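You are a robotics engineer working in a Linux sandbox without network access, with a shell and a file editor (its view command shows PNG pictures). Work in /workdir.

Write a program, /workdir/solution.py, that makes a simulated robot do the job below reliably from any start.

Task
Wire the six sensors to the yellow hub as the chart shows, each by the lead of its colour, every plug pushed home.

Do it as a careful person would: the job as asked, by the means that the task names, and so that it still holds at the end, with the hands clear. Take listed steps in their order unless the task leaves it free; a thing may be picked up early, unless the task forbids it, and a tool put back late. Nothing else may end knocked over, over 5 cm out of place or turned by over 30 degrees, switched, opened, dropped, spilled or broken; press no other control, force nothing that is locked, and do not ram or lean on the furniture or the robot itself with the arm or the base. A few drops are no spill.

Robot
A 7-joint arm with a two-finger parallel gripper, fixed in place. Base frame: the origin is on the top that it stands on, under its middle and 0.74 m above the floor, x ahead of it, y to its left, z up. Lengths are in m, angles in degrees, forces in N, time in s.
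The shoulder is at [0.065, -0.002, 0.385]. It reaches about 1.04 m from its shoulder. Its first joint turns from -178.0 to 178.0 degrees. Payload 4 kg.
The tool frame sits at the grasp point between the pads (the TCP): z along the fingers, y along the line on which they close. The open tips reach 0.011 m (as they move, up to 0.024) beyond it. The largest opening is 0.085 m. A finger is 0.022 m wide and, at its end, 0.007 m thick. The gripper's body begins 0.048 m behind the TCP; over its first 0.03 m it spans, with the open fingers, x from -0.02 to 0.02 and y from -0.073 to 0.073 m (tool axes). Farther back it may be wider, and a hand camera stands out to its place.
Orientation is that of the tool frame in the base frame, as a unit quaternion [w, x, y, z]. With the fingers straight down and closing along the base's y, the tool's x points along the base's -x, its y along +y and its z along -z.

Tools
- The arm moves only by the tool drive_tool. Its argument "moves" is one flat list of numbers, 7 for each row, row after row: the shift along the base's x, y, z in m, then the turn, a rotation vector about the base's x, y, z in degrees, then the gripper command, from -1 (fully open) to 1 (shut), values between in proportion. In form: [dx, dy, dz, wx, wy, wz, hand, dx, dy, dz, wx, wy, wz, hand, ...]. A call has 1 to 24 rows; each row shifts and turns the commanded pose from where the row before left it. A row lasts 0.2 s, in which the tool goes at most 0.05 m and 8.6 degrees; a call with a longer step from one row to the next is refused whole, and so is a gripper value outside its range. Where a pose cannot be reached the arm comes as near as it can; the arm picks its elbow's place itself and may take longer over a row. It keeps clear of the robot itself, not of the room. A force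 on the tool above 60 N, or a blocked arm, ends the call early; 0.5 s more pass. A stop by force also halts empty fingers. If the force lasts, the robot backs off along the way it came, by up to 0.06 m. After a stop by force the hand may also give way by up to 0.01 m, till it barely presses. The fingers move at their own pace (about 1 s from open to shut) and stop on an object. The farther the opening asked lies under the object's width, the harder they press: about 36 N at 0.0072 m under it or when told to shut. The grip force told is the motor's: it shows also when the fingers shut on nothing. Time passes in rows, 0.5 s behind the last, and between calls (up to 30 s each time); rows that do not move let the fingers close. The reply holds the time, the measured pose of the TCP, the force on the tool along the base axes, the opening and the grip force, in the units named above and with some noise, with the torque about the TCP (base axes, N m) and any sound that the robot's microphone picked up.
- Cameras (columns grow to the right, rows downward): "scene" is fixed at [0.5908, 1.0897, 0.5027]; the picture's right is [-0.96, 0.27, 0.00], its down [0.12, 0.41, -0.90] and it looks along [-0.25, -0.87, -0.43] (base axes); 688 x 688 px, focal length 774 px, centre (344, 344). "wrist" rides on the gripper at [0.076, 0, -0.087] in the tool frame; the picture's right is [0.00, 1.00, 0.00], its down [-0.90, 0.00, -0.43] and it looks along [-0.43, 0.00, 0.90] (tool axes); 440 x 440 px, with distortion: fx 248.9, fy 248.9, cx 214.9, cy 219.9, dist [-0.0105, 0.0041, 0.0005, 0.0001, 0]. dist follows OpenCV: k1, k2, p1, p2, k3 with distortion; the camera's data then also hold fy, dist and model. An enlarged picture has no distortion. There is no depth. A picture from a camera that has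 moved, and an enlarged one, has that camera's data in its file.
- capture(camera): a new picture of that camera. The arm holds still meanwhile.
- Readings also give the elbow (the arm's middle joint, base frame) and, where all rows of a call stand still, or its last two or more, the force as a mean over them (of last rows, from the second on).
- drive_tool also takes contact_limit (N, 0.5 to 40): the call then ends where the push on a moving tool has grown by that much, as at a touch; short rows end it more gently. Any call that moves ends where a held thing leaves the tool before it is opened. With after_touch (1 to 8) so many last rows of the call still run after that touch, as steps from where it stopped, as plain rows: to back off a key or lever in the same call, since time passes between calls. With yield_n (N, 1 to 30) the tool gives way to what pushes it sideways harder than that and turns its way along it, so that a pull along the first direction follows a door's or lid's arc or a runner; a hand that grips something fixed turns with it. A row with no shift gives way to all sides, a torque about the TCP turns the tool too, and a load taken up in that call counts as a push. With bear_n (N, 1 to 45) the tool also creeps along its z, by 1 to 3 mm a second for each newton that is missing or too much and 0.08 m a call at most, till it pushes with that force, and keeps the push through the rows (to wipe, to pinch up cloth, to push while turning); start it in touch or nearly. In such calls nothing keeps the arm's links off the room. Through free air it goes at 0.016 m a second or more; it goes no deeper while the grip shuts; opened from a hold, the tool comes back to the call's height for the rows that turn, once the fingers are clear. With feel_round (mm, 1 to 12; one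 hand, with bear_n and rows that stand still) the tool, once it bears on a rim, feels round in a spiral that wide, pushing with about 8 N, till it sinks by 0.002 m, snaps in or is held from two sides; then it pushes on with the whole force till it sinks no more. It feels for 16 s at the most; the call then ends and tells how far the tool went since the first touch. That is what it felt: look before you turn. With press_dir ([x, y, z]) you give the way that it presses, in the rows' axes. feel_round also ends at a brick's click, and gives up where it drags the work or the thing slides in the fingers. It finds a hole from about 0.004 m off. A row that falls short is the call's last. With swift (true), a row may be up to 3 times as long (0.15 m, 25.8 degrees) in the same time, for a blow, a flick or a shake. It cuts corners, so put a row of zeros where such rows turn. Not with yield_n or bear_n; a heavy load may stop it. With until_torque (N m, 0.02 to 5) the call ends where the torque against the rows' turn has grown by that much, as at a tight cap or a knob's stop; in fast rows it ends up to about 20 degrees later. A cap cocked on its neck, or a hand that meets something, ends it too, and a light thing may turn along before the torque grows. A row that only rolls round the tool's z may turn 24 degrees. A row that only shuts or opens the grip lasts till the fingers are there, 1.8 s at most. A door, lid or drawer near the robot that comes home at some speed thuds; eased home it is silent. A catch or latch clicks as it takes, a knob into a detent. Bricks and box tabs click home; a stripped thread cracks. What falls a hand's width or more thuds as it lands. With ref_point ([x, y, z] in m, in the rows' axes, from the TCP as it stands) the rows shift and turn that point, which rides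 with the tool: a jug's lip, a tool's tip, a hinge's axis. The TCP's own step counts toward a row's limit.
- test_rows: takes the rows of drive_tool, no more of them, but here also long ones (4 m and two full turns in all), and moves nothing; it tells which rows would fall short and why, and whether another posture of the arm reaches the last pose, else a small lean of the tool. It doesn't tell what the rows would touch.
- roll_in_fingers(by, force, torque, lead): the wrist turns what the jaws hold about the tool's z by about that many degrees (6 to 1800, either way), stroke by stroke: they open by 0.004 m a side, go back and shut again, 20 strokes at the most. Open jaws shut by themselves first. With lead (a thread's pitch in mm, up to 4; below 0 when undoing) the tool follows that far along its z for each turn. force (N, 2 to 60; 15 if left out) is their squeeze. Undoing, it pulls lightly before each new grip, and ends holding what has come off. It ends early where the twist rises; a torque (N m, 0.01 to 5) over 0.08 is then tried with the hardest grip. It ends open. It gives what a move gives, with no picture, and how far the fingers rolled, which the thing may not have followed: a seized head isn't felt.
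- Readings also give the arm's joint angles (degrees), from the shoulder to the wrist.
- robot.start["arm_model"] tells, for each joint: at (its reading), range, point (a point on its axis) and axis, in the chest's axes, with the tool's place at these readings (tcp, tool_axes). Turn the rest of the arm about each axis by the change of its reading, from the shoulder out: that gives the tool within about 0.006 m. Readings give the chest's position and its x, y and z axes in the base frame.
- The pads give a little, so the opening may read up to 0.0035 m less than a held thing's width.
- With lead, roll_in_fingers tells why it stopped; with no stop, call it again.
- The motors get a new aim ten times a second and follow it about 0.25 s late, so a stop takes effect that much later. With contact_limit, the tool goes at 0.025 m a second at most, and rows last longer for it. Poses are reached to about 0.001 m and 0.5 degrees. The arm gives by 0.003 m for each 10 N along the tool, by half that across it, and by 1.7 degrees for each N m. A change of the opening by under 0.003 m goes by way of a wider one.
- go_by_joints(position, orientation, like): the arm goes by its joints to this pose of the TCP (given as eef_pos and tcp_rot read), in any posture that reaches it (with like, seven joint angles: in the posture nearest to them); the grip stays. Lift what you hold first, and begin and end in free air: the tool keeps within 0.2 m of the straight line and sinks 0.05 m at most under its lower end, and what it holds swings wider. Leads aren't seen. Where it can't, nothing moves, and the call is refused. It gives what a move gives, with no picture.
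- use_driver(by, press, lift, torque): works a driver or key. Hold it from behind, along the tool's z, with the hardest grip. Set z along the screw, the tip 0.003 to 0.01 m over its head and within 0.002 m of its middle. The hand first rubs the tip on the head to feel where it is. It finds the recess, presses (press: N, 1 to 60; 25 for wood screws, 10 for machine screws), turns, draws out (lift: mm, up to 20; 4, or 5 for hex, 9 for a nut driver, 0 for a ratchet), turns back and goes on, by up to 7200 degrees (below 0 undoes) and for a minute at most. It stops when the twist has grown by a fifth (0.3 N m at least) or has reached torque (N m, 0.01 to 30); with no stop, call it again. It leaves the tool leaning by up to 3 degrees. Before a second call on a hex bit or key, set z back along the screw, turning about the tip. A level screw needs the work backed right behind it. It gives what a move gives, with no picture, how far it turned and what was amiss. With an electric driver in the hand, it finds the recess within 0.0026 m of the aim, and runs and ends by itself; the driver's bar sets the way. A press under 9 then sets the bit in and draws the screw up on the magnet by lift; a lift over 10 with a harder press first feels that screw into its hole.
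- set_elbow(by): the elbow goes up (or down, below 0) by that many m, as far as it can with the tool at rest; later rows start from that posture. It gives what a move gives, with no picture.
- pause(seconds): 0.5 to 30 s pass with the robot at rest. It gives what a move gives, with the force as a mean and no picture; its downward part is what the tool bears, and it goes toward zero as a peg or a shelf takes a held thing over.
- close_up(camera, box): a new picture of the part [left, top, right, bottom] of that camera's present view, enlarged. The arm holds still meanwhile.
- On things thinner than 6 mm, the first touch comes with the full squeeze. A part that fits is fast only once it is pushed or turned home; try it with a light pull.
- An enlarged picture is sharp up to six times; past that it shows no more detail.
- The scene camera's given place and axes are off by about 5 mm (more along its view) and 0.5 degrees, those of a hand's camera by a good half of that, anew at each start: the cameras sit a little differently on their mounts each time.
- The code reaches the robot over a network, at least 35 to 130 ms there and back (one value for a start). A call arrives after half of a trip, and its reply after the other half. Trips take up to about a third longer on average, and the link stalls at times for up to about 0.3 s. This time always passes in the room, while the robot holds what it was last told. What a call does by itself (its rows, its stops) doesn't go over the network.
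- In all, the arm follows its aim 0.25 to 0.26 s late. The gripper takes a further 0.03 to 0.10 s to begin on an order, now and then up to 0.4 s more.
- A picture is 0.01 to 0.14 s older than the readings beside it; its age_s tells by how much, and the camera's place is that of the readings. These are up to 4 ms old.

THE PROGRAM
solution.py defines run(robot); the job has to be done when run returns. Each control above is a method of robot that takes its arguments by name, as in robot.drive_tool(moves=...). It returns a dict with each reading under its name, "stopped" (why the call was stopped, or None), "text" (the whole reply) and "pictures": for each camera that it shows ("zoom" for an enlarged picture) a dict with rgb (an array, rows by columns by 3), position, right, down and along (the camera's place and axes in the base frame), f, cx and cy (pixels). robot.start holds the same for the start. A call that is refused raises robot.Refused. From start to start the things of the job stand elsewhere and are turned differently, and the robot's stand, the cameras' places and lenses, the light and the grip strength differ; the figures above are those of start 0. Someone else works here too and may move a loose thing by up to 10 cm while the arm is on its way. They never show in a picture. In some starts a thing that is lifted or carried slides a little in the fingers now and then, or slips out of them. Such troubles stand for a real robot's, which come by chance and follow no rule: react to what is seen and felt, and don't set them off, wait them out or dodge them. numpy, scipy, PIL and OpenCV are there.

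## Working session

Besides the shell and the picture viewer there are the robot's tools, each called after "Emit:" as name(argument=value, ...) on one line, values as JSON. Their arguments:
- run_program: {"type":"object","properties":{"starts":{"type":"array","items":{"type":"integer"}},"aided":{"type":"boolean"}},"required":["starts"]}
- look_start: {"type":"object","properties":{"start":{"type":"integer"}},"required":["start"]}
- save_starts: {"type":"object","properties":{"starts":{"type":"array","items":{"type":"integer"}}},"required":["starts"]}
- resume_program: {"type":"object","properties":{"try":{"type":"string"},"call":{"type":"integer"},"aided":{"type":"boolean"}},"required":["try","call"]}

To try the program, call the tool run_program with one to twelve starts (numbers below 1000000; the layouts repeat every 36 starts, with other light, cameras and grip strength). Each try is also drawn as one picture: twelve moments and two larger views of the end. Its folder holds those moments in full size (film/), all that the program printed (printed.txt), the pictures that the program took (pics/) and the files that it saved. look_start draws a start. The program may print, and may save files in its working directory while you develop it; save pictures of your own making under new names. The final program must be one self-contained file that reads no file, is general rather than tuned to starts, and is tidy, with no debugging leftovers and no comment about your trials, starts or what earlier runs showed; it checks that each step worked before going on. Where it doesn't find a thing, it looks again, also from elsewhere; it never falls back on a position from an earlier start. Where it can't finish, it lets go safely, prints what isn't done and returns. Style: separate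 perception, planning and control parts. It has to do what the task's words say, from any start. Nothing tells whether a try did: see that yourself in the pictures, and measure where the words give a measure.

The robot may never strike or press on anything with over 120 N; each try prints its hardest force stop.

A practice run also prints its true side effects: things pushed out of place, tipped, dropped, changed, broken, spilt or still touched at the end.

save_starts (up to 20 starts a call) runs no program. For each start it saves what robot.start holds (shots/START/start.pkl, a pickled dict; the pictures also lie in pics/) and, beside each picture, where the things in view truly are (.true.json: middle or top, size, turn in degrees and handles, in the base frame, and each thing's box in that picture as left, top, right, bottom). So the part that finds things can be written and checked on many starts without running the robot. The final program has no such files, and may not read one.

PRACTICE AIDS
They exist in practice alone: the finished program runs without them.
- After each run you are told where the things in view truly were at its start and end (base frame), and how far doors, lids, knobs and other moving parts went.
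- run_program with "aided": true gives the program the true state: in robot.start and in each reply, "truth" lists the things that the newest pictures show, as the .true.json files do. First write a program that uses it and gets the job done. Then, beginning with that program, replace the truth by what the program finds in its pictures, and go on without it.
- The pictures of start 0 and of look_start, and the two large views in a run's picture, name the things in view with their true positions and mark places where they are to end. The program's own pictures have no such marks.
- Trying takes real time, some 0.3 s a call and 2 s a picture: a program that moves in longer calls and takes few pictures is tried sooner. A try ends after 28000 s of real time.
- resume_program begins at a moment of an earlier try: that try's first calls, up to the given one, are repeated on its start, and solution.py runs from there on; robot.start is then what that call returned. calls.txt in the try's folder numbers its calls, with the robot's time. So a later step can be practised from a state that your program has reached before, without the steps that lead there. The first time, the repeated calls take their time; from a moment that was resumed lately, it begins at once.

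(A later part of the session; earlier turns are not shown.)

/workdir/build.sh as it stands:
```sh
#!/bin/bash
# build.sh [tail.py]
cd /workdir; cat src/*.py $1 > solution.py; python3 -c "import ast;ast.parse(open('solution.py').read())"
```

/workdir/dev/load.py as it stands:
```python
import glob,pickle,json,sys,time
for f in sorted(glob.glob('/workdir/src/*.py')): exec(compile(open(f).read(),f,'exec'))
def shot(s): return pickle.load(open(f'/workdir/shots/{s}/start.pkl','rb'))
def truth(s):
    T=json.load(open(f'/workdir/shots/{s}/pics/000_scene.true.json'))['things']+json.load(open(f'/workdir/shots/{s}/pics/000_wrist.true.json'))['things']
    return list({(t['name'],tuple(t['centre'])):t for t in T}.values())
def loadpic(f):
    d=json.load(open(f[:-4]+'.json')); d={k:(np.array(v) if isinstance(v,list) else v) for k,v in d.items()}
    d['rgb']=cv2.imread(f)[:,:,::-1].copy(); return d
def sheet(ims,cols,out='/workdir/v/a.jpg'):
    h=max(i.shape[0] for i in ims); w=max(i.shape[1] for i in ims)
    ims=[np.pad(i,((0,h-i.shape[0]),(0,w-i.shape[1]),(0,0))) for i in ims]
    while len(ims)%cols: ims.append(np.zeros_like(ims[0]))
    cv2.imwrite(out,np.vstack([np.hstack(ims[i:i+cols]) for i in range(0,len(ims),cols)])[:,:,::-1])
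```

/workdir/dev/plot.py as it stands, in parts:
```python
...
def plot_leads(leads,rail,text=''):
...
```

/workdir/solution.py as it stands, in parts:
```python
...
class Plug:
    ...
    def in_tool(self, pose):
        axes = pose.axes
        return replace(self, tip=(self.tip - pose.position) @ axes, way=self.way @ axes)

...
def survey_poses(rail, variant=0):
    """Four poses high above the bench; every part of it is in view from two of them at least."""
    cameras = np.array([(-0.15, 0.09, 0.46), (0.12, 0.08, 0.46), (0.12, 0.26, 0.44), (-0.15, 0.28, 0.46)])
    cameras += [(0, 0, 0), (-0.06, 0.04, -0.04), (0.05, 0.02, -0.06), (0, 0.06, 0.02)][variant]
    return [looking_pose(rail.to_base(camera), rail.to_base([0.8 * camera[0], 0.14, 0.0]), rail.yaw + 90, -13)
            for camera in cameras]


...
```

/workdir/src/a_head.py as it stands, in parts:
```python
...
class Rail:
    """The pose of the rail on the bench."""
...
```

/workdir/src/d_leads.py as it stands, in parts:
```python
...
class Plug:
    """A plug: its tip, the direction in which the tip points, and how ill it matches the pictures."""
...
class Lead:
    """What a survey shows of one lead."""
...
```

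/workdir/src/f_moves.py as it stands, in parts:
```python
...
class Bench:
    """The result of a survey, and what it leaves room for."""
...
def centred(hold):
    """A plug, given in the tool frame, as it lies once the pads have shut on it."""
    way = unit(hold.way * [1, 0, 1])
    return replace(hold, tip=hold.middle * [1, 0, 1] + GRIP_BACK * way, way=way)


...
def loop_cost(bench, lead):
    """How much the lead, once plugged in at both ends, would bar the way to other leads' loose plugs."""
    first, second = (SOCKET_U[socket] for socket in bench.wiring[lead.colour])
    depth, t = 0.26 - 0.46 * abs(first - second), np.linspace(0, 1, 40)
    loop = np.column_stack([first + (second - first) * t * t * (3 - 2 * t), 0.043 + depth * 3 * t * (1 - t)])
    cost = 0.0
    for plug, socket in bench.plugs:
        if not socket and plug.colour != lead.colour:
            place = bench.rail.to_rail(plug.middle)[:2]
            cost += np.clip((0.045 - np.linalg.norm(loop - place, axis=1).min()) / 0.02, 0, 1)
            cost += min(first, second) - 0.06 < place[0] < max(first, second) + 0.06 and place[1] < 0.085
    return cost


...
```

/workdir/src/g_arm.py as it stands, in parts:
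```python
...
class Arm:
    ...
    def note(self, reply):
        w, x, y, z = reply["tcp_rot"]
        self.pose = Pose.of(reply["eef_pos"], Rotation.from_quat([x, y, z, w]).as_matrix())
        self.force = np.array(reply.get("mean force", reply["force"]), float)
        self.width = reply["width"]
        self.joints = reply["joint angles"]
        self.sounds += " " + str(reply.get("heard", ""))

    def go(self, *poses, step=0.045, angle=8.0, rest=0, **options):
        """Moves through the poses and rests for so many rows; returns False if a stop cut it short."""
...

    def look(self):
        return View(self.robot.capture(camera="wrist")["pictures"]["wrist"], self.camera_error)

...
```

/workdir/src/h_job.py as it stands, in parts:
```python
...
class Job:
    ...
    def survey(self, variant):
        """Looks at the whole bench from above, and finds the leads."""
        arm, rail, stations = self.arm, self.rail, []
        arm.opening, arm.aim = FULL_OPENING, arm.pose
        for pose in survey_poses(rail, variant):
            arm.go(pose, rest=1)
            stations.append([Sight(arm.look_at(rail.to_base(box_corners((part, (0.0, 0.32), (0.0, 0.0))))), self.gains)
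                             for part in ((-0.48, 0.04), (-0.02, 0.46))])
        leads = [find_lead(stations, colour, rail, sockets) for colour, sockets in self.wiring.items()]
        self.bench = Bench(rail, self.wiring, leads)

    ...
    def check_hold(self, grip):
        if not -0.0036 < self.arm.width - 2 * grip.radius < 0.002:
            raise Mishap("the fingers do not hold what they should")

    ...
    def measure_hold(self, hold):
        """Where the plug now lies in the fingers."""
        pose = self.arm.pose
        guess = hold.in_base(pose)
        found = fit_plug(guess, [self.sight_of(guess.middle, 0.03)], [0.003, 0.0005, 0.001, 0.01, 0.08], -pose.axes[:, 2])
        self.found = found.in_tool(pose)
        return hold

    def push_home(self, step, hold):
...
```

```bash
cd /workdir && cut -c1-190 runs/009_start0/log.txt | grep -v close_up
```

```text
  #1 t1 drive n3  (139.4,420.8,421.1) y-180.0 p0.0 r-0.2 F[-0.5 -0.2 -0.5] w85.4 j[68, 17, -14, 83, 4, 79, 96]  
  #2 t6 go_by n0  (313.3,91.5,353.4) y136.4 p-18.5 r-3.8 F[-0.7 -0.4 -0.2] w85.4 j[-19, 6, -23, 114, -14, 70, 139]  
  #3 capture
  #4 t8 drive n6  (402.5,194.7,202.0) y134.9 p6.7 r0.2 F[ 0.1 -0.4 -0.3] w85.4 j[21, 29, -18, 114, 24, 39, 78]  
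  #5 capture
  #6 t11 drive n8  (496.9,287.9,161.6) y174.9 p40.2 r-1.4 F[-0.2  0.1  0. ] w85.4 j[63, 42, 16, 119, 102, 22, 22]  
  #7 capture
  #8 t13 drive n7  (393.4,203.1,163.5) y134.9 p44.8 r0.1 F[-1.  -0.5  0.5] w85.4 j[69, 45, 9, 116, 51, 48, 27]  
  #9 capture
  #10 t15 drive n7  (320.4,113.2,162.6) y94.9 p39.9 r1.2 F[-0.9 -0.3  0.9] w85.4 j[56, 42, 7, 116, 26, 54, 23]  
  #11 capture
  #12 t18 drive n11  (311.7,79.9,354.3) y135.0 p-18.9 r-3.9 F[ 0.3  0.6 -0.7] w85.4 j[-15, 5, -15, 114, -15, 71, 141]  
RAIL Rail(x=np.float64(0.4454774018358579), y=np.float64(0.14831308562295842), yaw=np.float64(44.99703755560181)) [-1.39326942e-04  1.60798209e-03 -2.12821694e-04  8.17824438e-03
  2.01765066e-01  1.26728158e-02]
  #13 capture
  #14 t21 drive n9  (-27.6,5.8,378.6) y89.7 p38.4 r-7.2 F[-0.1  0.1 -0.3] w85.4 j[30, 10, -23, 115, 49, 64, 53]  
  #15 capture
CHART {'yellow': ('A', '3'), 'green': ('B', '1'), 'purple': ('C', '5'), 'orange': ('D', '2'), 'blue': ('E', '6'), 'red': ('F', '4')}
  #16 t22 drive n3  (-76.4,44.9,369.5) y90.2 p43.2 r-20.0 F[-0.3 -0.   0.3] w85.4 j[50, 3, -17, 132, 56, 62, 24]  
  #17 capture
CHART {'yellow': ('A', '3'), 'green': ('B', '1'), 'purple': ('C', '5'), 'orange': ('D', '2'), 'blue': ('E', '6'), 'red': ('F', '4')}
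  #18 t26 drive n10  (-142.8,43.5,352.3) y90.0 p-18.4 r-3.5 F[-0.4  0.2 -0.3] w85.4 j[31, 5, 35, 116, -18, 72, 147]  
  #21 t28 drive n7  (112.6,36.2,351.6) y90.1 p-20.1 r3.1 F[ 0.3 -0.3 -0.2] w85.4 j[35, 39, 31, 68, -33, 93, 129]  
  #24 t30 drive n5  (113.0,178.3,357.7) y90.0 p2.9 r3.1 F[0.3 0.7 0.9] w85.4 j[69, 32, 37, 77, -15, 79, 102]  
  #27 t32 drive n7  (-147.6,193.7,379.2) y89.7 p4.5 r-3.8 F[-0.4 -0.8 -0.4] w85.4 j[90, -12, 25, 122, 12, 68, 64]  
SURVEY 1 call 29 undone 12 
STEP connect purple plug(-26.5,53.6,7.5) grip (-26.5,58.2,27.2) y-0.7 p0.0 r-13.0 rad7.5 o27 -> 5 (-57.0,24.4,65.3) y90.0 p0.0 r0.0 cost 5.9
  alt rake blue plug(98.2,26.1,8.3) grip (55.8,23.5,29.0) y90.0 p0.0 r0.0 rad2.5 o0 ->  (55.8,85.0,29.0) y90.0 p0.0 r0.0 cost 6.5
  alt rake blue plug(98.2,26.1,8.3) grip (46.4,23.5,29.0) y90.0 p0.0 r0.0 rad2.5 o0 ->  (46.4,83.6,29.0) y90.0 p0.0 r0.0 cost 6.5
  #30 t41 drive n16  (-26.8,117.7,133.9) y-0.8 p-0.0 r-13.0 F[-0.2 -0.1  0.8] w26.9 j[69, 37, 29, 125, -11, 21, 9]  
  #32 t43 drive n6  (-27.1,68.4,75.9) y-0.8 p-0.0 r-13.0 F[-0.3 -0.6  1. ] w26.9 j[55, 45, 21, 125, -12, 10, 16]  
  REFIND (-26.5,53.6,7.5)->(-26.7,54.0,8.5) dir 179->179 tilt 0.0->0.5 fit 0.25
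  TAKE (-26.6,58.6,27.2) y-0.8 p0.0 r-13.0 o27
  #34 t44 drive n2  (-26.5,63.8,51.2) y-0.8 p-0.0 r-13.0 F[ 0.3  0.8 -0.1] w26.9 j[53, 49, 19, 125, -12, 6, 16]  
  #35 t46 drive n5 {'contact_limit': 6} (-27.9,58.5,27.5) y-0.8 p-0.0 r-13.0 F[ 0.8  0.2 -0.5] w26.9 j[50, 53, 17, 124, -12, 2, 16]  
  #36 t47 drive n1 {'contact_limit': 6} (-26.5,58.0,27.4) y-0.8 p-0.0 r-13.0 F[-0.2 -0.8  0.4] w26.9 j[50, 53, 17, 124, -12, 3, 16]  
  #37 t48 drive n1  (-26.6,58.1,27.3) y-0.8 p-0.0 r-13.0 F[-0.1  0.  -0. ] w16.4 j[50, 53, 17, 124, -12, 3, 16]  
  CARRY
  #38 t49 drive n3  (-26.7,65.3,56.1) y-0.8 p-0.0 r-13.0 F[ 0.7 -0.6 -0.6] w16.4 j[53, 48, 19, 125, -12, 7, 15]  
  #39 t54 drive n20  (-57.3,47.3,119.8) y89.8 p0.1 r0.1 F[ 0.2  0.1 -0.5] w16.4 j[12, 36, -15, 125, 27, 20, 82]  
  #40 t56 drive n7  (-57.3,47.6,65.0) y89.8 p0.1 r0.1 F[-1.1 -0.5  0. ] w16.4 j[19, 44, -7, 126, 32, 10, 79]  
  HOLD was mid[-0.   0.  20.2] tip[-35.    0.   20.2] tilt-0.0 fit0.25 | found mid[-0.3  0.1 19.8] tip[-35.3  -0.1  19.2] tilt-1.1 fit0.49 | used mid[-0.   0.  20.2] tip[-35.    0.   20.2] t
  PUSH home (-57.0,24.4,65.2) y90.0 p-0.0 r0.0
  #42 t57 drive n2  (-57.5,39.2,65.3) y89.8 p0.1 r0.1 F[ 0.3 -0.8  0.3] w16.4 j[17, 45, -7, 126, 32, 10, 80]  
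  #43 t58 drive n6  (-56.8,29.3,65.6) y90.2 p-0.3 r0.2 F[-0.9  7.6  1.9] w16.4 j[14, 45, -9, 124, 32, 12, 81]  
  #44 t60 drive n8  (-57.1,22.7,64.8) y90.7 p-1.5 r0.2 F[ 0.5 26.   2.6] w16.4 j[10, 46, -12, 123, 33, 14, 84] snap 
  #45 t62 drive n3  (-56.7,23.3,64.1) y90.0 p0.0 r0.1 F[-0.6 -2.4 -2.4] w16.4 j[13, 45, -9, 124, 33, 12, 81]  
  #46 t63 drive n1  (-56.3,24.7,65.2) y90.0 p0.0 r0.1 F[-0.1 -0.9 -0.9] w23.1 j[14, 45, -9, 124, 33, 12, 81]  
  HOME 5
  WITHDRAW
  #47 t64 drive n3  (-55.4,24.2,104.9) y90.0 p0.0 r0.0 F[-0.2  0.4 -0.4] w23.1 j[10, 39, -14, 124, 28, 19, 86]  
  #48 t65 drive n2  (-56.2,24.4,160.5) y90.0 p0.1 r-0.0 F[0.3 0.7 0.3] w23.1 j[4, 32, -22, 122, 24, 29, 90]  
  #49 t66 drive n6  (-143.4,43.8,352.2) y90.1 p-18.7 r-3.5 F[0.4 0.2 0.1] w85.2 j[-39, 8, -43, 114, -11, 70, 136]  
  #52 t69 drive n7  (114.8,38.7,352.0) y90.3 p-20.0 r3.2 F[ 0.  -0.3  0.6] w85.2 j[2, 42, -37, 65, 5, 85, 100]  
  #55 t70 drive n5  (115.1,179.7,356.5) y90.1 p2.7 r3.3 F[-0.6  0.1  0.1] w85.2 j[29, 33, -32, 75, 19, 80, 73]  
  #58 t73 drive n7  (-145.1,197.0,378.2) y90.3 p4.0 r-3.5 F[-0.8 -0.3  0.9] w85.2 j[16, -11, -33, 120, -2, 66, 87]  
SURVEY 2 call 60 undone 11 5:-0.4
STEP connect purple plug(245.2,71.1,7.5) grip (245.2,71.1,24.6) y-23.6 p0.0 r0.0 rad7.5 o27 -> C (165.0,24.4,62.1) y-90.0 p-0.0 r0.0 cost -2.6
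  alt rake blue plug(97.8,26.2,8.5) grip (56.5,23.5,29.0) y90.0 p0.0 r0.0 rad2.5 o0 ->  (56.5,85.3,29.0) y90.0 p0.0 r0.0 cost 6.5
  alt rake blue plug(97.8,26.2,8.5) grip (46.9,23.5,29.0) y90.0 p0.0 r0.0 rad2.5 o0 ->  (46.9,84.3,29.0) y90.0 p0.0 r0.0 cost 6.5
  #61 t82 drive n20  (263.9,117.2,142.3) y-23.4 p-0.3 r0.2 F[-0.1  0.5 -0.2] w27.4 j[36, 60, -10, 57, 9, 62, -24]  
  #63 t84 drive n7  (244.2,69.7,73.2) y-23.4 p-0.3 r0.2 F[0.4 0.6 0.2] w27.4 j[31, 64, -9, 63, 10, 53, -20]  
  REFIND (245.2,71.1,7.5)->(246.3,70.8,8.7) dir -24->-23 tilt 0.0->4.2 fit 0.18
  TAKE (246.3,70.8,24.6) y-23.5 p0.0 r0.0 o27
  #65 t85 drive n2  (244.2,71.3,48.2) y-23.4 p-0.3 r0.2 F[0.8 0.1 0.3] w27.4 j[32, 66, -9, 63, 10, 50, -20]  
  #66 t86 drive n1 {'contact_limit': 6} (246.8,69.3,49.9) y-23.4 p-0.3 r0.2 F[ 0.4 -0.3  0.3] w27.4 j[31, 66, -9, 62, 10, 51, -20]  
  #67 t87 drive n1 {'contact_limit': 6} (247.1,71.1,49.8) y-23.5 p0.0 r-0.2 F[-0.7  0.4  0.4] w27.4 j[32, 66, -8, 61, 10, 52, -20]  
  #68 t88 drive n5 {'contact_limit': 6} (245.7,69.8,24.9) y-23.4 p0.5 r0.1 F[-0.4  0.1  0.2] w27.4 j[32, 69, -8, 61, 10, 50, -20]  
  #69 t89 drive n1 {'contact_limit': 6} (245.9,70.7,24.5) y-23.4 p-0.3 r0.2 F[ 1.1  0.1 -0.9] w27.4 j[32, 68, -8, 62, 10, 49, -20]  
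  #70 t90 drive n1  (246.0,70.6,24.7) y-23.4 p-0.3 r0.2 F[ 0.  -0.2  0.4] w15.2 j[32, 68, -8, 62, 10, 49, -20]  
  CARRY
  #71 t92 drive n4  (246.9,71.2,56.1) y-23.4 p-0.3 r0.2 F[-1.  -0.8 -0.8] w15.2 j[32, 66, -8, 62, 10, 51, -20]  
  #72 t95 drive n16  (166.0,48.7,120.6) y-89.7 p0.1 r-0.0 F[ 0.4 -0.6 -0.2] w15.2 j[36, 51, 7, 82, -7, 46, -71]  
  #73 t97 drive n7  (165.3,48.8,62.9) y-90.2 p0.1 r0.1 F[ 0.2 -0.5  0.3] w15.2 j[36, 57, 6, 83, -8, 40, -71]  
  HOLD was mid[ 0.1  0.  17.2] tip[35.1  0.  17.4] tilt0.3 fit0.18 | found mid[-0.7  0.1 17.3] tip[34.3 -0.1 16.2] tilt-1.9 fit0.33 | used mid[ 0.1  0.  17.2] tip[35.1  0.  17.4] tilt0.3 fit
  PUSH home (165.0,24.6,62.2) y-90.0 p-0.3 r0.0
  #75 t98 drive n2  (165.6,40.7,62.9) y-90.2 p0.0 r0.0 F[0.1 0.  0.4] w15.2 j[35, 57, 6, 82, -8, 40, -70]  
  #76 t100 drive n1 {'contact_limit': 6} (165.3,39.8,62.7) y-89.7 p-0.6 r-0.2 F[0.3 0.  0. ] w15.2 j[35, 57, 7, 82, -8, 40, -70]  
  #77 t100 drive n1 {'contact_limit': 6} (164.2,39.0,62.3) y-90.4 p-0.1 r0.4 F[ 0.5  0.5 -0.5] w15.2 j[35, 57, 6, 83, -8, 39, -70]  
  #78 t101 drive n1 {'contact_limit': 6} (164.6,39.3,61.5) y-89.9 p-0.3 r-0.1 F[ 0.6 -0.1 -0.8] w15.2 j[35, 57, 6, 82, -8, 40, -70]  
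  #79 t102 drive n1 {'contact_limit': 6} (165.5,39.7,62.4) y-89.9 p-0.3 r-0.0 F[-0.4  0.8  0.4] w15.2 j[35, 57, 6, 82, -8, 40, -70]  
  #80 t103 drive n1 {'contact_limit': 6} (165.0,38.9,62.4) y-89.9 p-0.3 r-0.0 F[-1.1 -0.4  0. ] w15.2 j[35, 57, 6, 82, -8, 40, -70]  
  #81 t104 drive n6  (165.2,29.3,62.2) y-89.8 p-0.0 r-0.1 F[-0.8  5.9  1. ] w15.2 j[34, 57, 6, 81, -8, 41, -69]  
  #82 t106 drive n8  (165.1,23.1,62.5) y-89.5 p0.6 r-0.4 F[-3.1 17.   3.1] w15.2 j[33, 58, 6, 80, -8, 42, -68] snap 
  #83 t108 drive n3  (165.2,23.3,62.1) y-89.9 p-0.3 r-0.0 F[-0.8  0.9 -0.6] w15.2 j[33, 57, 6, 81, -8, 41, -68]  
  #84 t109 drive n1  (164.8,24.2,62.0) y-89.9 p-0.3 r-0.0 F[-0.1  0.6 -0. ] w22.9 j[33, 57, 6, 81, -8, 41, -68]  
  HOME C
  WITHDRAW
  #85 t110 drive n3  (165.2,24.7,102.3) y-89.9 p-0.3 r-0.0 F[-0.4 -0.3  1.2] w22.9 j[33, 53, 6, 81, -6, 45, -70]  
  #86 t111 drive n2  (164.8,24.8,159.7) y-89.9 p-0.3 r-0.0 F[1. 0. 0.] w22.9 j[34, 48, 6, 80, -6, 51, -70]  
  #87 t116 drive n24  (-142.8,44.7,353.4) y90.1 p-18.4 r-3.9 F[ 0.4  0.4 -0.5] w85.3 j[-57, 13, -66, 113, -4, 68, 128]  
  #88 t117 drive n1  (-142.8,44.4,353.6) y90.0 p-18.5 r-3.6 F[-0.2  0.3  0. ] w85.3 j[-57, 13, -66, 113, -4, 69, 128]  
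  #91 t119 drive n7  (113.1,36.9,352.1) y89.8 p-19.8 r3.2 F[-0.3 -0.3  0.3] w85.3 j[-2, 45, -48, 66, 12, 86, 94]  
  #94 t121 drive n5  (114.8,178.9,356.0) y90.0 p2.9 r3.1 F[0.1 0.4 0.7] w85.3 j[25, 35, -41, 75, 24, 81, 68]  
  #97 t123 drive n7  (-147.4,198.2,379.3) y89.8 p4.3 r-3.9 F[-0.3 -0.3  0.3] w85.3 j[4, -14, -41, 120, -5, 66, 91]  
SURVEY 3 call 99 undone 10 C:-0.7 5:-0.3
STEP connect yellow plug(199.4,139.0,7.5) grip (199.4,139.0,24.6) y6.0 p0.0 r0.0 rad7.5 o27 -> A (275.0,24.4,62.1) y-90.0 p-0.0 r0.0 cost 5.5
  alt rake blue plug(98.1,26.0,8.2) grip (59.8,23.5,29.0) y90.0 p0.0 r0.0 rad2.5 o0 ->  (59.8,85.4,29.0) y90.0 p0.0 r0.0 cost 6.6
  alt rake blue plug(98.1,26.0,8.2) grip (50.3,23.5,29.0) y90.0 p0.0 r0.0 rad2.5 o0 ->  (50.3,84.3,29.0) y90.0 p0.0 r0.0 cost 6.6
  #100 t132 drive n15  (193.0,189.9,145.7) y6.1 p0.3 r-0.0 F[-0.8 -0.1 -0.1] w26.5 j[36, 53, -20, 77, 20, 53, -10]  
  #102 t134 drive n7  (197.9,137.8,76.4) y6.1 p0.3 r-0.0 F[ 0.4 -0.1 -1. ] w26.5 j[32, 59, -18, 76, 22, 47, -6]  
  REFIND (199.4,139.0,7.5)->(200.7,139.4,8.9) dir 6->6 tilt 0.0->6.8 fit 0.19
  TAKE (200.7,139.4,24.6) y5.7 p0.0 r0.0 o27
  #104 t136 drive n2  (200.0,138.6,49.5) y5.6 p0.1 r0.0 F[-1.1  0.2  0.1] w26.5 j[32, 62, -17, 76, 22, 44, -7]  
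  #105 t136 drive n1 {'contact_limit': 6} (200.7,139.1,50.6) y5.6 p0.1 r0.0 F[0.9 0.4 0.5] w26.5 j[32, 62, -17, 76, 22, 44, -7]  
  #106 t137 drive n1 {'contact_limit': 6} (201.5,138.9,49.6) y5.6 p0.0 r0.0 F[-0.1 -0.2  0. ] w26.5 j[32, 62, -17, 76, 22, 44, -7]  
  #107 t139 drive n5 {'contact_limit': 6} (200.1,139.1,25.4) y6.1 p0.1 r0.0 F[ 0.6  0.3 -0.7] w26.5 j[33, 64, -17, 76, 23, 42, -7]  
  #108 t139 drive n1 {'contact_limit': 6} (199.9,139.4,24.3) y5.6 p-0.1 r-0.4 F[ 0.1  0.4 -0.1] w26.5 j[33, 64, -16, 76, 23, 41, -8]  
  #109 t140 drive n1 {'contact_limit': 6} (201.0,140.1,25.9) y6.1 p-0.4 r0.3 F[-0.1  0.4 -0.2] w26.5 j[33, 64, -17, 76, 23, 41, -7]  
  #110 t141 drive n1 {'contact_limit': 6} (201.2,139.7,24.8) y5.6 p0.2 r-0.1 F[ 0.6  0.6 -0.3] w26.5 j[33, 65, -16, 75, 22, 42, -7]  
  #111 t142 drive n1  (201.2,139.7,24.7) y5.6 p0.2 r-0.1 F[-0.1  0.   0.3] w15.0 j[33, 65, -16, 75, 22, 42, -7]  
  CARRY
  #112 t143 drive n3  (199.8,139.4,54.6) y5.7 p0.2 r-0.1 F[-0.9 -0.9 -0.3] w15.0 j[32, 61, -17, 76, 22, 44, -7]  
  #113 t148 drive n21  (275.7,46.6,119.4) y-89.9 p0.1 r0.1 F[ 0.1  0.1 -1.4] w15.0 j[34, 64, 1, 50, -1, 64, -78]  
  #114 t150 drive n7  (274.4,47.2,61.7) y-89.8 p0.1 r0.1 F[-0.7 -0.4  0.2] w15.0 j[35, 69, 1, 52, -2, 58, -78]  
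  HOLD was mid[-0.5  0.  17.2] tip[34.5  0.  17.1] tilt-0.2 fit0.19 | found mid[-2.3  0.1 17.4] tip[32.7 -0.3 17.5] tilt0.1 fit0.42 | used mid[-0.5  0.  17.2] tip[34.5  0.  17.1] tilt-0.2 fi
  PUSH home (275.0,23.8,62.2) y-90.0 p0.2 r0.0
  #116 t151 drive n2  (274.9,38.0,61.2) y-89.8 p0.1 r0.1 F[-1.3  0.1  0.4] w15.0 j[34, 69, 1, 51, -2, 59, -77]  
  #117 t152 drive n1 {'contact_limit': 6} (275.1,37.9,62.0) y-90.3 p0.1 r0.1 F[-0.7 -0.1 -0.2] w15.0 j[34, 69, 1, 51, -2, 59, -77]  
  #118 t154 drive n6  (275.1,29.0,62.0) y-90.0 p0.3 r-0.1 F[ 0.3  4.6 -1. ] w15.0 j[33, 70, 1, 49, -2, 60, -76]  
  #119 t156 drive n8  (275.0,22.3,62.4) y-89.6 p1.1 r-0.4 F[-3.  14.5  1.4] w15.0 j[32, 70, 1, 48, -2, 61, -75] snap 
  #120 t157 drive n3  (275.0,22.5,62.0) y-89.9 p0.3 r0.0 F[ 2.2 -2.6 -2.5] w15.0 j[32, 70, 1, 49, -2, 60, -76]  
  #121 t158 drive n1  (275.0,22.4,62.0) y-89.8 p0.2 r-0.1 F[-0.  -0.2  0.2] w23.0 j[32, 70, 1, 49, -2, 60, -76]  
  HOME A
  WITHDRAW
  #122 t159 drive n3  (274.1,24.6,102.3) y-89.8 p0.2 r-0.1 F[-0.9 -0.4 -0.1] w23.0 j[33, 66, 1, 49, -2, 63, -76]  
  #123 t160 drive n2  (275.5,24.3,159.8) y-89.8 p0.3 r0.0 F[-0.1  0.4  0. ] w23.0 j[33, 62, 2, 47, -2, 69, -76]  
  #124 t166 drive n24  (-143.3,45.4,354.7) y89.6 p-18.5 r-4.0 F[ 0.5 -1.2  0.1] w85.2 j[-64, 19, -79, 113, 1, 68, 119]  
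  #125 t166 drive n1  (-143.3,45.5,354.5) y89.7 p-18.6 r-3.7 F[-0.3 -0.   0.1] w85.2 j[-63, 19, -78, 113, 1, 68, 119]  
  #128 t169 drive n7  (113.5,39.4,352.5) y89.9 p-19.9 r2.9 F[-0.1 -0.2  0.1] w85.2 j[-4, 46, -54, 66, 16, 86, 91]  
  #131 t170 drive n5  (116.0,181.5,356.5) y90.1 p2.7 r3.2 F[0.1 0.2 0. ] w85.2 j[23, 37, -46, 74, 27, 83, 66]  
  #134 t173 drive n7  (-145.9,198.3,378.1) y89.9 p4.2 r-3.9 F[ 0.4 -0.6  0.4] w85.2 j[1, -14, -43, 120, -6, 66, 93]  
SURVEY 4 call 136 undone 9 A:0.4 C:-0.7 5:-0.3
STEP shift yellow plug(-44.5,130.2,7.8) grip (183.3,129.9,27.5) y-4.7 p0.0 r0.0 rad2.5 o17 ->  (263.0,123.3,27.5) y-4.7 p0.0 r0.0 cost 2.6
  alt shift yellow plug(-44.5,130.2,7.8) grip (210.9,124.2,33.8) y-20.8 p0.0 r0.0 rad2.5 o17 ->  (285.7,95.8,29.0) y-20.8 p0.0 r0.0 cost 2.6
  alt shift yellow plug(-44.5,130.2,7.8) grip (237.3,114.5,41.2) y-34.5 p0.0 r-6.0 rad2.5 o17 ->  (303.2,69.1,28.9) y-34.5 p0.0 r-6.0 cost 2.6
  #137 t182 drive n16  (185.6,180.8,149.4) y-4.8 p-0.0 r0.1 F[-0.   0.6  0. ] w16.8 j[35, 51, -20, 79, 20, 52, -20]  
  #139 t183 drive n6  (180.9,131.1,78.9) y-4.8 p-0.2 r-0.1 F[ 0.4 -0.4 -0.1] w16.8 j[31, 57, -18, 81, 22, 44, -17]  
  OFFSET [ 0. -0.  0.]
  TAKE (183.3,129.9,27.5) y-4.7 p0.0 r0.0 o17
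  #141 t184 drive n2  (182.1,130.7,53.4) y-4.8 p-0.2 r-0.1 F[-0.1  0.2 -0.5] w16.8 j[31, 60, -18, 81, 24, 42, -18]  
  #142 t185 drive n1 {'contact_limit': 6} (183.4,130.6,53.6) y-4.8 p-0.3 r0.0 F[-0.2  0.5  0.1] w16.8 j[31, 60, -18, 81, 24, 42, -18]  
  #143 t186 drive n1 {'contact_limit': 6} (182.9,129.2,51.9) y-4.8 p0.2 r-0.3 F[ 0.1  0.2 -0.5] w16.8 j[31, 60, -18, 80, 24, 42, -18]  
  #144 t187 drive n1 {'contact_limit': 6} (183.0,130.0,53.5) y-4.8 p0.1 r0.4 F[0.3 0.3 1. ] w16.8 j[30, 60, -18, 80, 23, 42, -17]  
  #145 t188 drive n1 {'contact_limit': 6} (183.2,130.2,52.2) y-4.8 p-0.2 r-0.1 F[ 0.8  0.4 -0.1] w16.8 j[31, 60, -18, 81, 24, 42, -18]  
  #146 t189 drive n5 {'contact_limit': 6} (183.6,130.2,29.2) y-4.8 p0.2 r-0.3 F[ 0.4 -0.2  0.4] w16.8 j[31, 63, -17, 79, 24, 40, -18]  
  #147 t190 drive n1 {'contact_limit': 6} (183.1,130.0,27.4) y-4.8 p-0.1 r-0.0 F[-0.8 -0.3  0.2] w16.8 j[31, 63, -17, 80, 24, 39, -18]  
  #148 t191 drive n1  (183.1,130.0,27.3) y-4.8 p-0.1 r-0.0 F[0.2 0.  0. ] w2.8 j[31, 63, -17, 80, 24, 39, -18]  
  #149 t194 drive n10  (262.3,124.2,52.6) y-4.8 p-0.1 r-0.0 F[0.3 0.7 0.5] w2.8 j[33, 68, -19, 58, 21, 55, -12]  
  #150 t195 drive n6 {'contact_limit': 5} (262.4,124.7,26.7) y-4.8 p0.1 r0.1 F[ 0.  -0.1  0.3] w2.8 j[33, 71, -18, 58, 22, 53, -12]  
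  #151 t196 drive n1  (262.6,124.9,26.7) y-4.8 p0.1 r0.4 F[ 0.1  0.3 -0.2] w16.8 j[33, 71, -19, 57, 21, 53, -12]  
  WITHDRAW
  #152 t198 drive n3  (262.5,123.7,67.0) y-4.8 p0.1 r0.4 F[-0.4  0.8  0.1] w16.8 j[32, 67, -19, 58, 21, 56, -12]  
  #153 t199 drive n4  (263.0,122.5,160.2) y-4.8 p0.1 r0.4 F[-0.8 -0.2 -1.3] w16.8 j[32, 60, -20, 56, 19, 66, -10]  
```

View /workdir/runs/009_start0/film.png

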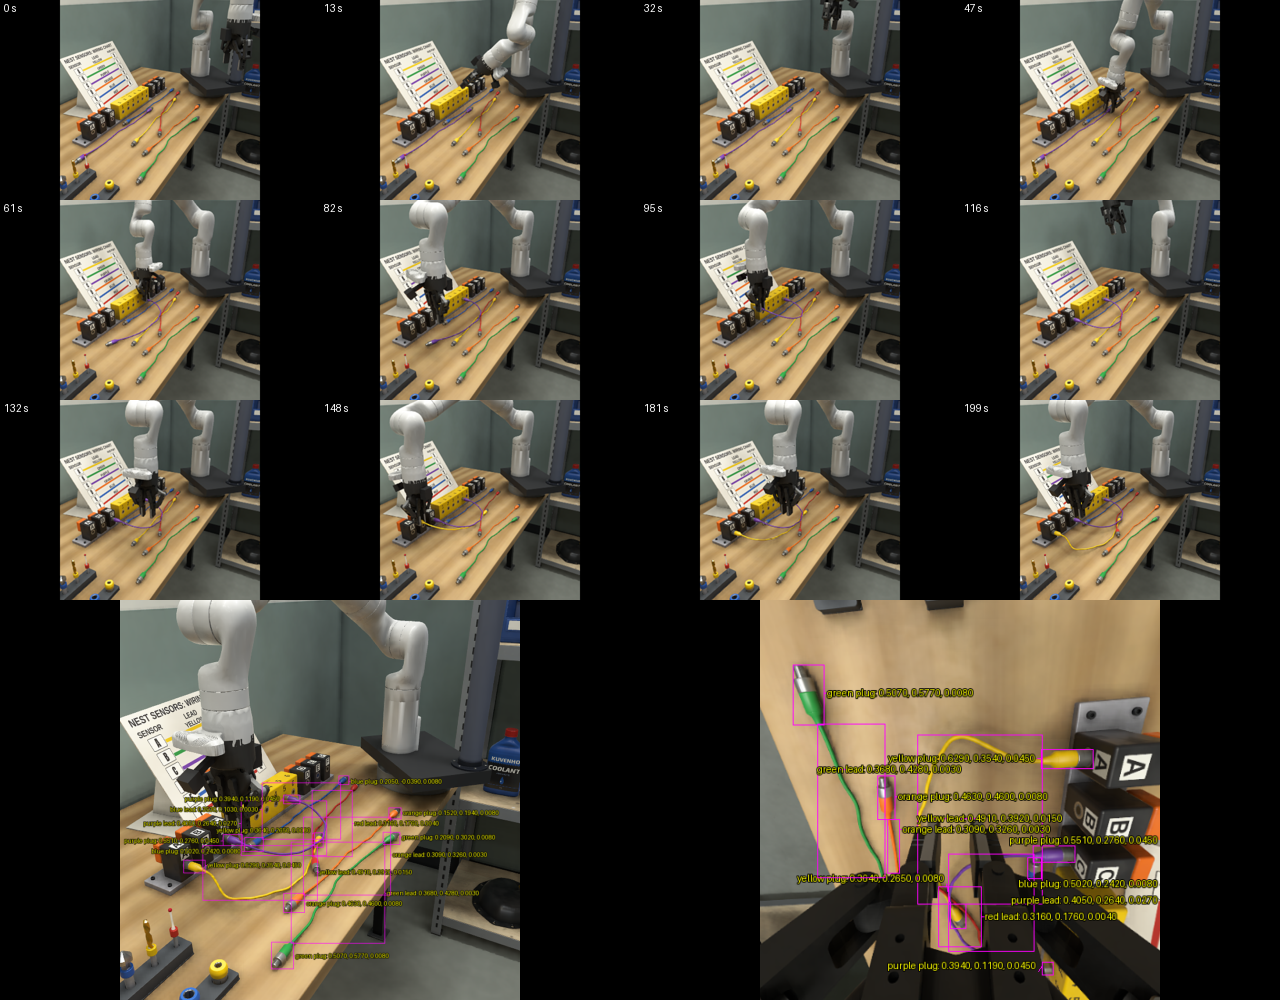

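```bash
cd /workdir && cat > dev/key.sh <<'EOF'
#!/bin/bash
# key lines of a log
grep -E "^SURVEY|^STEP|MISHAP in (connect|shift|rake)|HOME|Trace|Error|pop|thud|force|short|left" /workdir/runs/$1/log.txt | sed -E 's/ j\[[^]]*\]//; s/\.[0-9]([,)])/\1/g; s/([ypr]-?[0-9]+)\.[0-9]/\1/g' | cut -c1-170
EOF
chmod +x dev/key.sh
cat > dev/sv.py <<'EOF'
# sv.py run [k ...] : plot surveys
exec(open('/workdir/dev/load.py').read()); exec(open('/workdir/dev/plot.py').read())
def load_survey(run,k):
    d=pickle.load(open(f'/workdir/runs/{run}/survey{k:02d}.pkl','rb'))
    leads=[Lead(**dict(L,ends=[Plug(**p) for p in L['ends']])) for L in d['leads']]
    return Bench(Rail(**d['rail']),d['wiring'],leads),d
if __name__=='__main__' and len(sys.argv)>1:
    ims=[]; run=None
    for a in sys.argv[1:]:
        if '_' in a: run=a; continue
        for k in (range(int(a.split('-')[0]),int(a.split('-')[1])+1) if '-' in a else [int(a)]):
            try: b,d=load_survey(run,k)
            except FileNotFoundError: continue
            ims.append(plot_leads(b.leads,b.rail,f'{run} #{k} call {d["call"]}'))
    if len(ims)>4: ims=[cv2.resize(i,None,fx=.66,fy=.66,interpolation=cv2.INTER_AREA) for i in ims]
    sheet(ims,3 if len(ims)>4 else 2 if len(ims)>1 else 1)
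EOF
dev/key.sh 009_start3; dev/key.sh 009_start18; python3 dev/sv.py 009_start0 1-4 009_start3 1-4 009_start18 1-4; grep -h HOLD runs/009_*/log.txt | cut -c1-150
```

```text
SURVEY 1 call 29 undone 12 
STEP connect purple plug(-114,113,7) grip (-114,108,27) y-1 p0 r13 rad7.5 o27 -> 5 (-57,24,65) y90 p-0 r0 cost 5.3
  HOME 5
SURVEY 2 call 70 undone 11 5:-0.0
STEP connect purple plug(259,117,7) grip (258,117,25) y174 p8 r0 rad7.5 o27 -> C (165,25,63) y90 p8 r0 cost -2.6
  HOME C
SURVEY 3 call 107 undone 10 C:-0.2 5:-0.2
STEP connect red plug(-208,137,7) grip (-208,137,24) y-1 p0 r0 rad7.5 o27 -> F (-272,24,61) y90 p0 r8 cost 7.3
  HOME F
SURVEY 4 call 146 undone 9 C:-0.1 5:-0.1 F:0.2
STEP shift red plug(24,144,11) grip (-192,142,27) y-163 p0 r0 rad2.5 o17 ->  (-307,107,27) y-163 p0 r0 cost 1.1
SURVEY 1 call 29 undone 12 
STEP rake blue plug(26,54,8) grip (-22,33,29) y90 p0 r0 rad2.5 o0 ->  (-22,88,29) y90 p0 r0 cost 6.6
  #37 t47 drive n7 {'contact_limit': 4} (-23,33,39) y90 p0 r0 F[-0.4 -0.6  0.4] w0.0  stopped in row 4: the force on the tool changed by as much as was asked; the command
SURVEY 2 call 52 undone 12 
STEP rake blue plug(-364,8,6) grip (-308,23,29) y90 p0 r0 rad2.5 o0 ->  (-308,112,29) y90 p0 r0 cost 6.7
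  #64 t79 drive n7 {'contact_limit': 4} (-308,23,28) y90 p0 r0 F[0.5 0.  1.1] w0.2  stopped in row 7: the force on the tool changed by as much as was asked; the commanded
SURVEY 3 call 79 undone 12 
STEP connect blue plug(-363,87,7) grip (-363,87,24) y9 p0 r0 rad7.5 o27 -> E (-220,24,62) y90 p0 r0 cost 5.6
  HOME E
SURVEY 4 call 115 undone 11 E:-1.3
STEP shift blue plug(50,53,8) grip (15,65,24) y158 p0 r0 rad2.5 o12 ->  (14,145,24) y158 p0 r0 cost 0.1
  HOLD was mid[-0.   0.  20.2] tip[-35.    0.   20.2] tilt-0.0 fit0.25 | found mid[-0.3  0.1 19.8] tip[-35.3  -0.1  19.2] tilt-1.1 fit0.49 | used mid[
  HOLD was mid[ 0.1  0.  17.2] tip[35.1  0.  17.4] tilt0.3 fit0.18 | found mid[-0.7  0.1 17.3] tip[34.3 -0.1 16.2] tilt-1.9 fit0.33 | used mid[ 0.1  0
  HOLD was mid[-0.5  0.  17.2] tip[34.5  0.  17.1] tilt-0.2 fit0.19 | found mid[-2.3  0.1 17.4] tip[32.7 -0.3 17.5] tilt0.1 fit0.42 | used mid[-0.5  0
  HOLD was mid[ 0.2  0.  17.5] tip[-34.8   0.   17.5] tilt0.0 fit0.22 | found mid[ 0.7  0.3 17.3] tip[-34.3   0.6  18. ] tilt1.2 fit0.36 | used mid[ 0
  HOLD was mid[-0.2  0.  20.3] tip[-35.2   0.   20.4] tilt0.1 fit0.29 | found mid[-0.9 -0.2 20. ] tip[-35.8  -0.4  18.3] tilt-2.9 fit0.27 | used mid[-
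  HOLD was mid[ 1.3  0.  18.8] tip[-33.4   0.   23.6] tilt7.8 fit0.21 | found mid[ 0.6  0.1 18.9] tip[-33.8   0.3  25.1] tilt10.2 fit0.22 | used mid[ 
  HOLD was mid[ 0.5  0.  16.9] tip[-34.5   0.   16.9] tilt-0.0 fit0.24 | found mid[-1.2 -0.  16.8] tip[-36.2  -0.4  16.1] tilt-1.2 fit0.16 | used mid[
```

View /workdir/v/a.jpg

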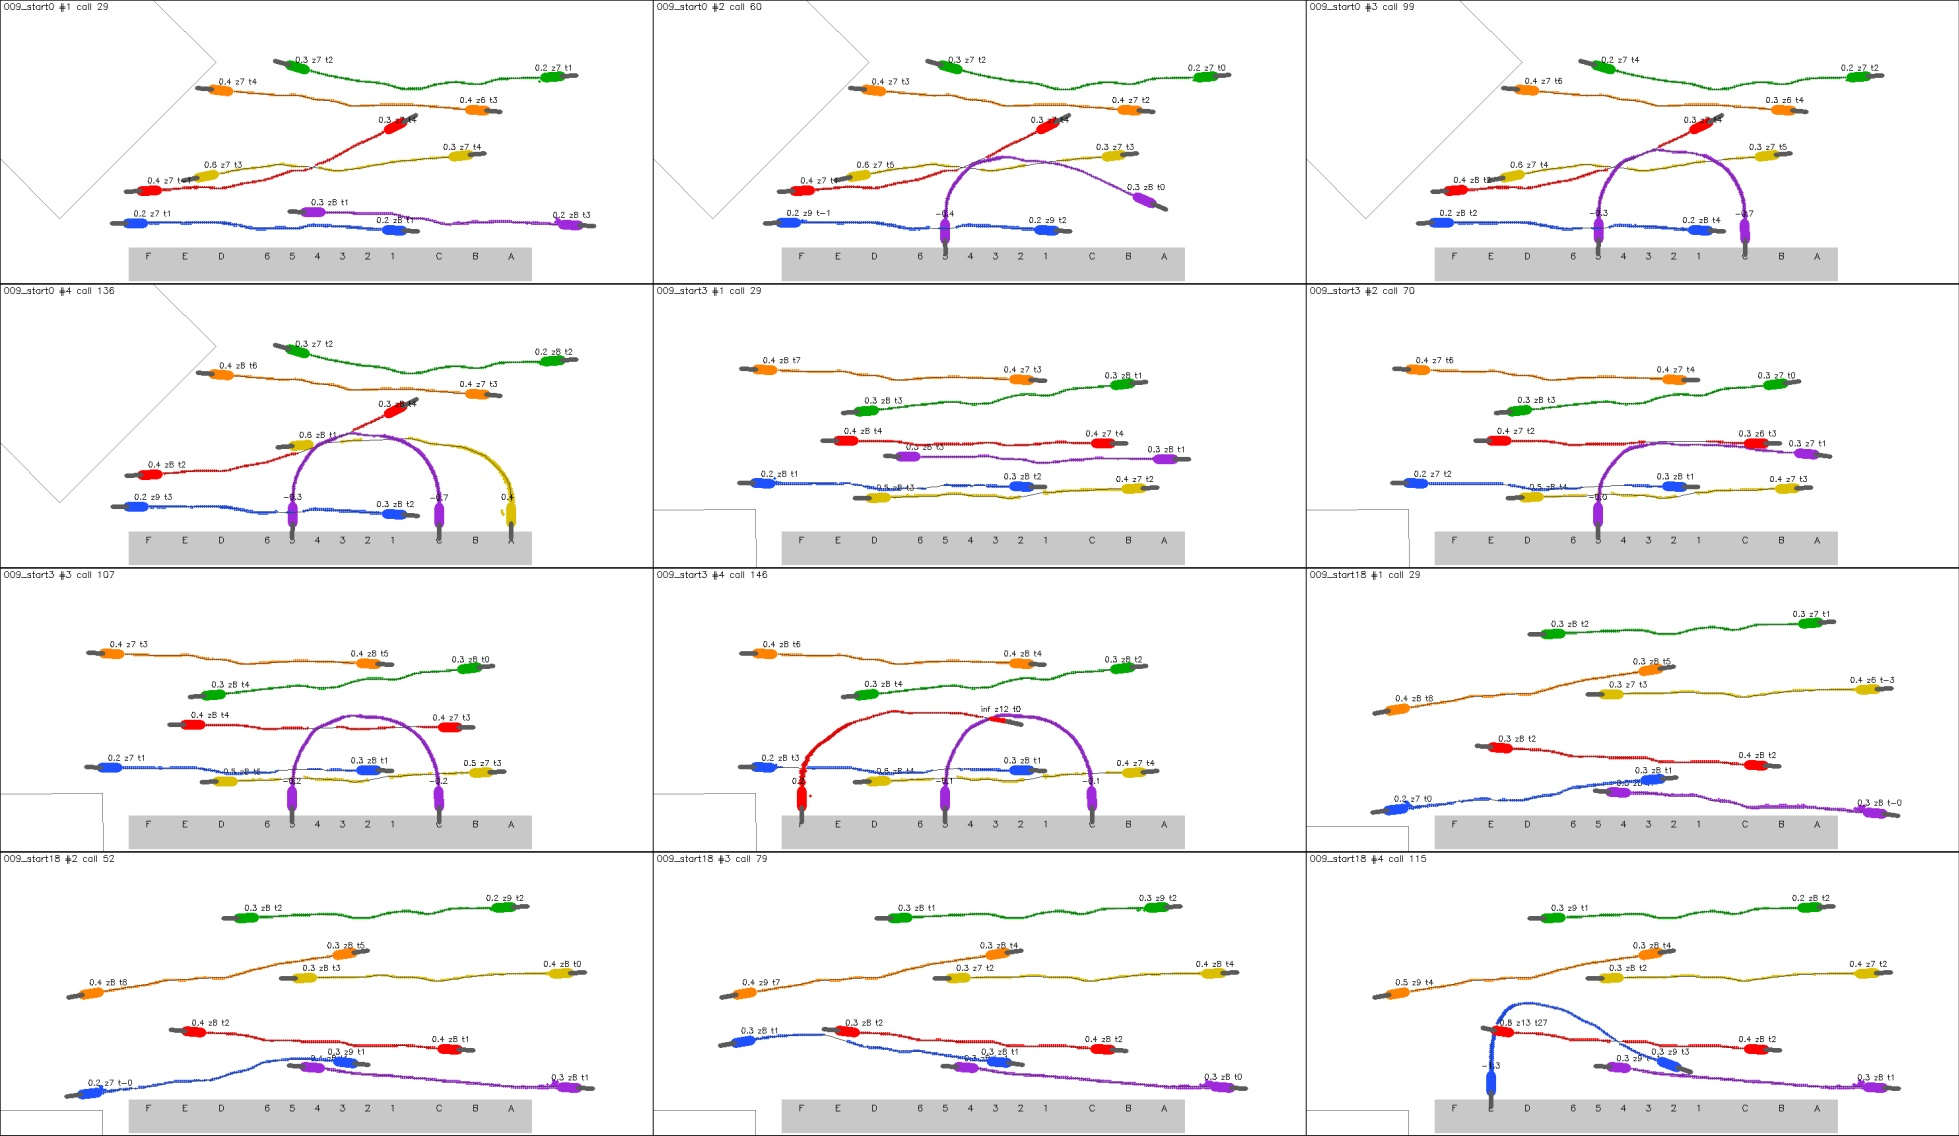

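```bash
cd /workdir && python3 - <<'EOF'
s=open('src/g_arm.py').read()
s=s.replace('''    def look(self):''','''    def raise_elbow(self):
        """Brings the elbow back over the arm if it has drifted to one side."""
        if abs(self.joints[2]) > 25:
            self.note(self.robot.set_elbow(by=0.3))

    def look(self):''')
open('src/g_arm.py','w').write(s)
s=open('src/h_job.py').read()
s=s.replace('''        for pose in survey_poses(rail, variant):
            arm.go(pose, rest=1)
''','''        for pose in survey_poses(rail, variant):
            arm.go(pose, rest=1)
            arm.raise_elbow()
''')
s=s.replace("-0.0036 < self.arm.width - 2 * grip.radius < 0.002","-0.0036 < self.arm.width - 2 * grip.radius < 0.003")
s=s.replace('''        self.found = found.in_tool(pose)
        return hold
''','''        self.found = found.in_tool(pose)
        return centred(found.in_tool(pose)) if found.seen and np.linalg.norm(found.tip - guess.tip) > 0.0028 else hold
''')
open('src/h_job.py','w').write(s)
s=open('src/f_moves.py').read()
s=s.replace("cost += min(first, second) - 0.06 < place[0] < max(first, second) + 0.06 and place[1] < 0.085","cost += np.clip((0.1 - place[1]) / 0.025, 0, 2.5) * (min(first, second) - 0.06 < place[0] < max(first, second) + 0.06)")
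open('src/f_moves.py','w').write(s)
EOF
./build.sh dev/tail.py && echo "MOST_STEPS=30" >> solution.py
```

```text
(no output)
```

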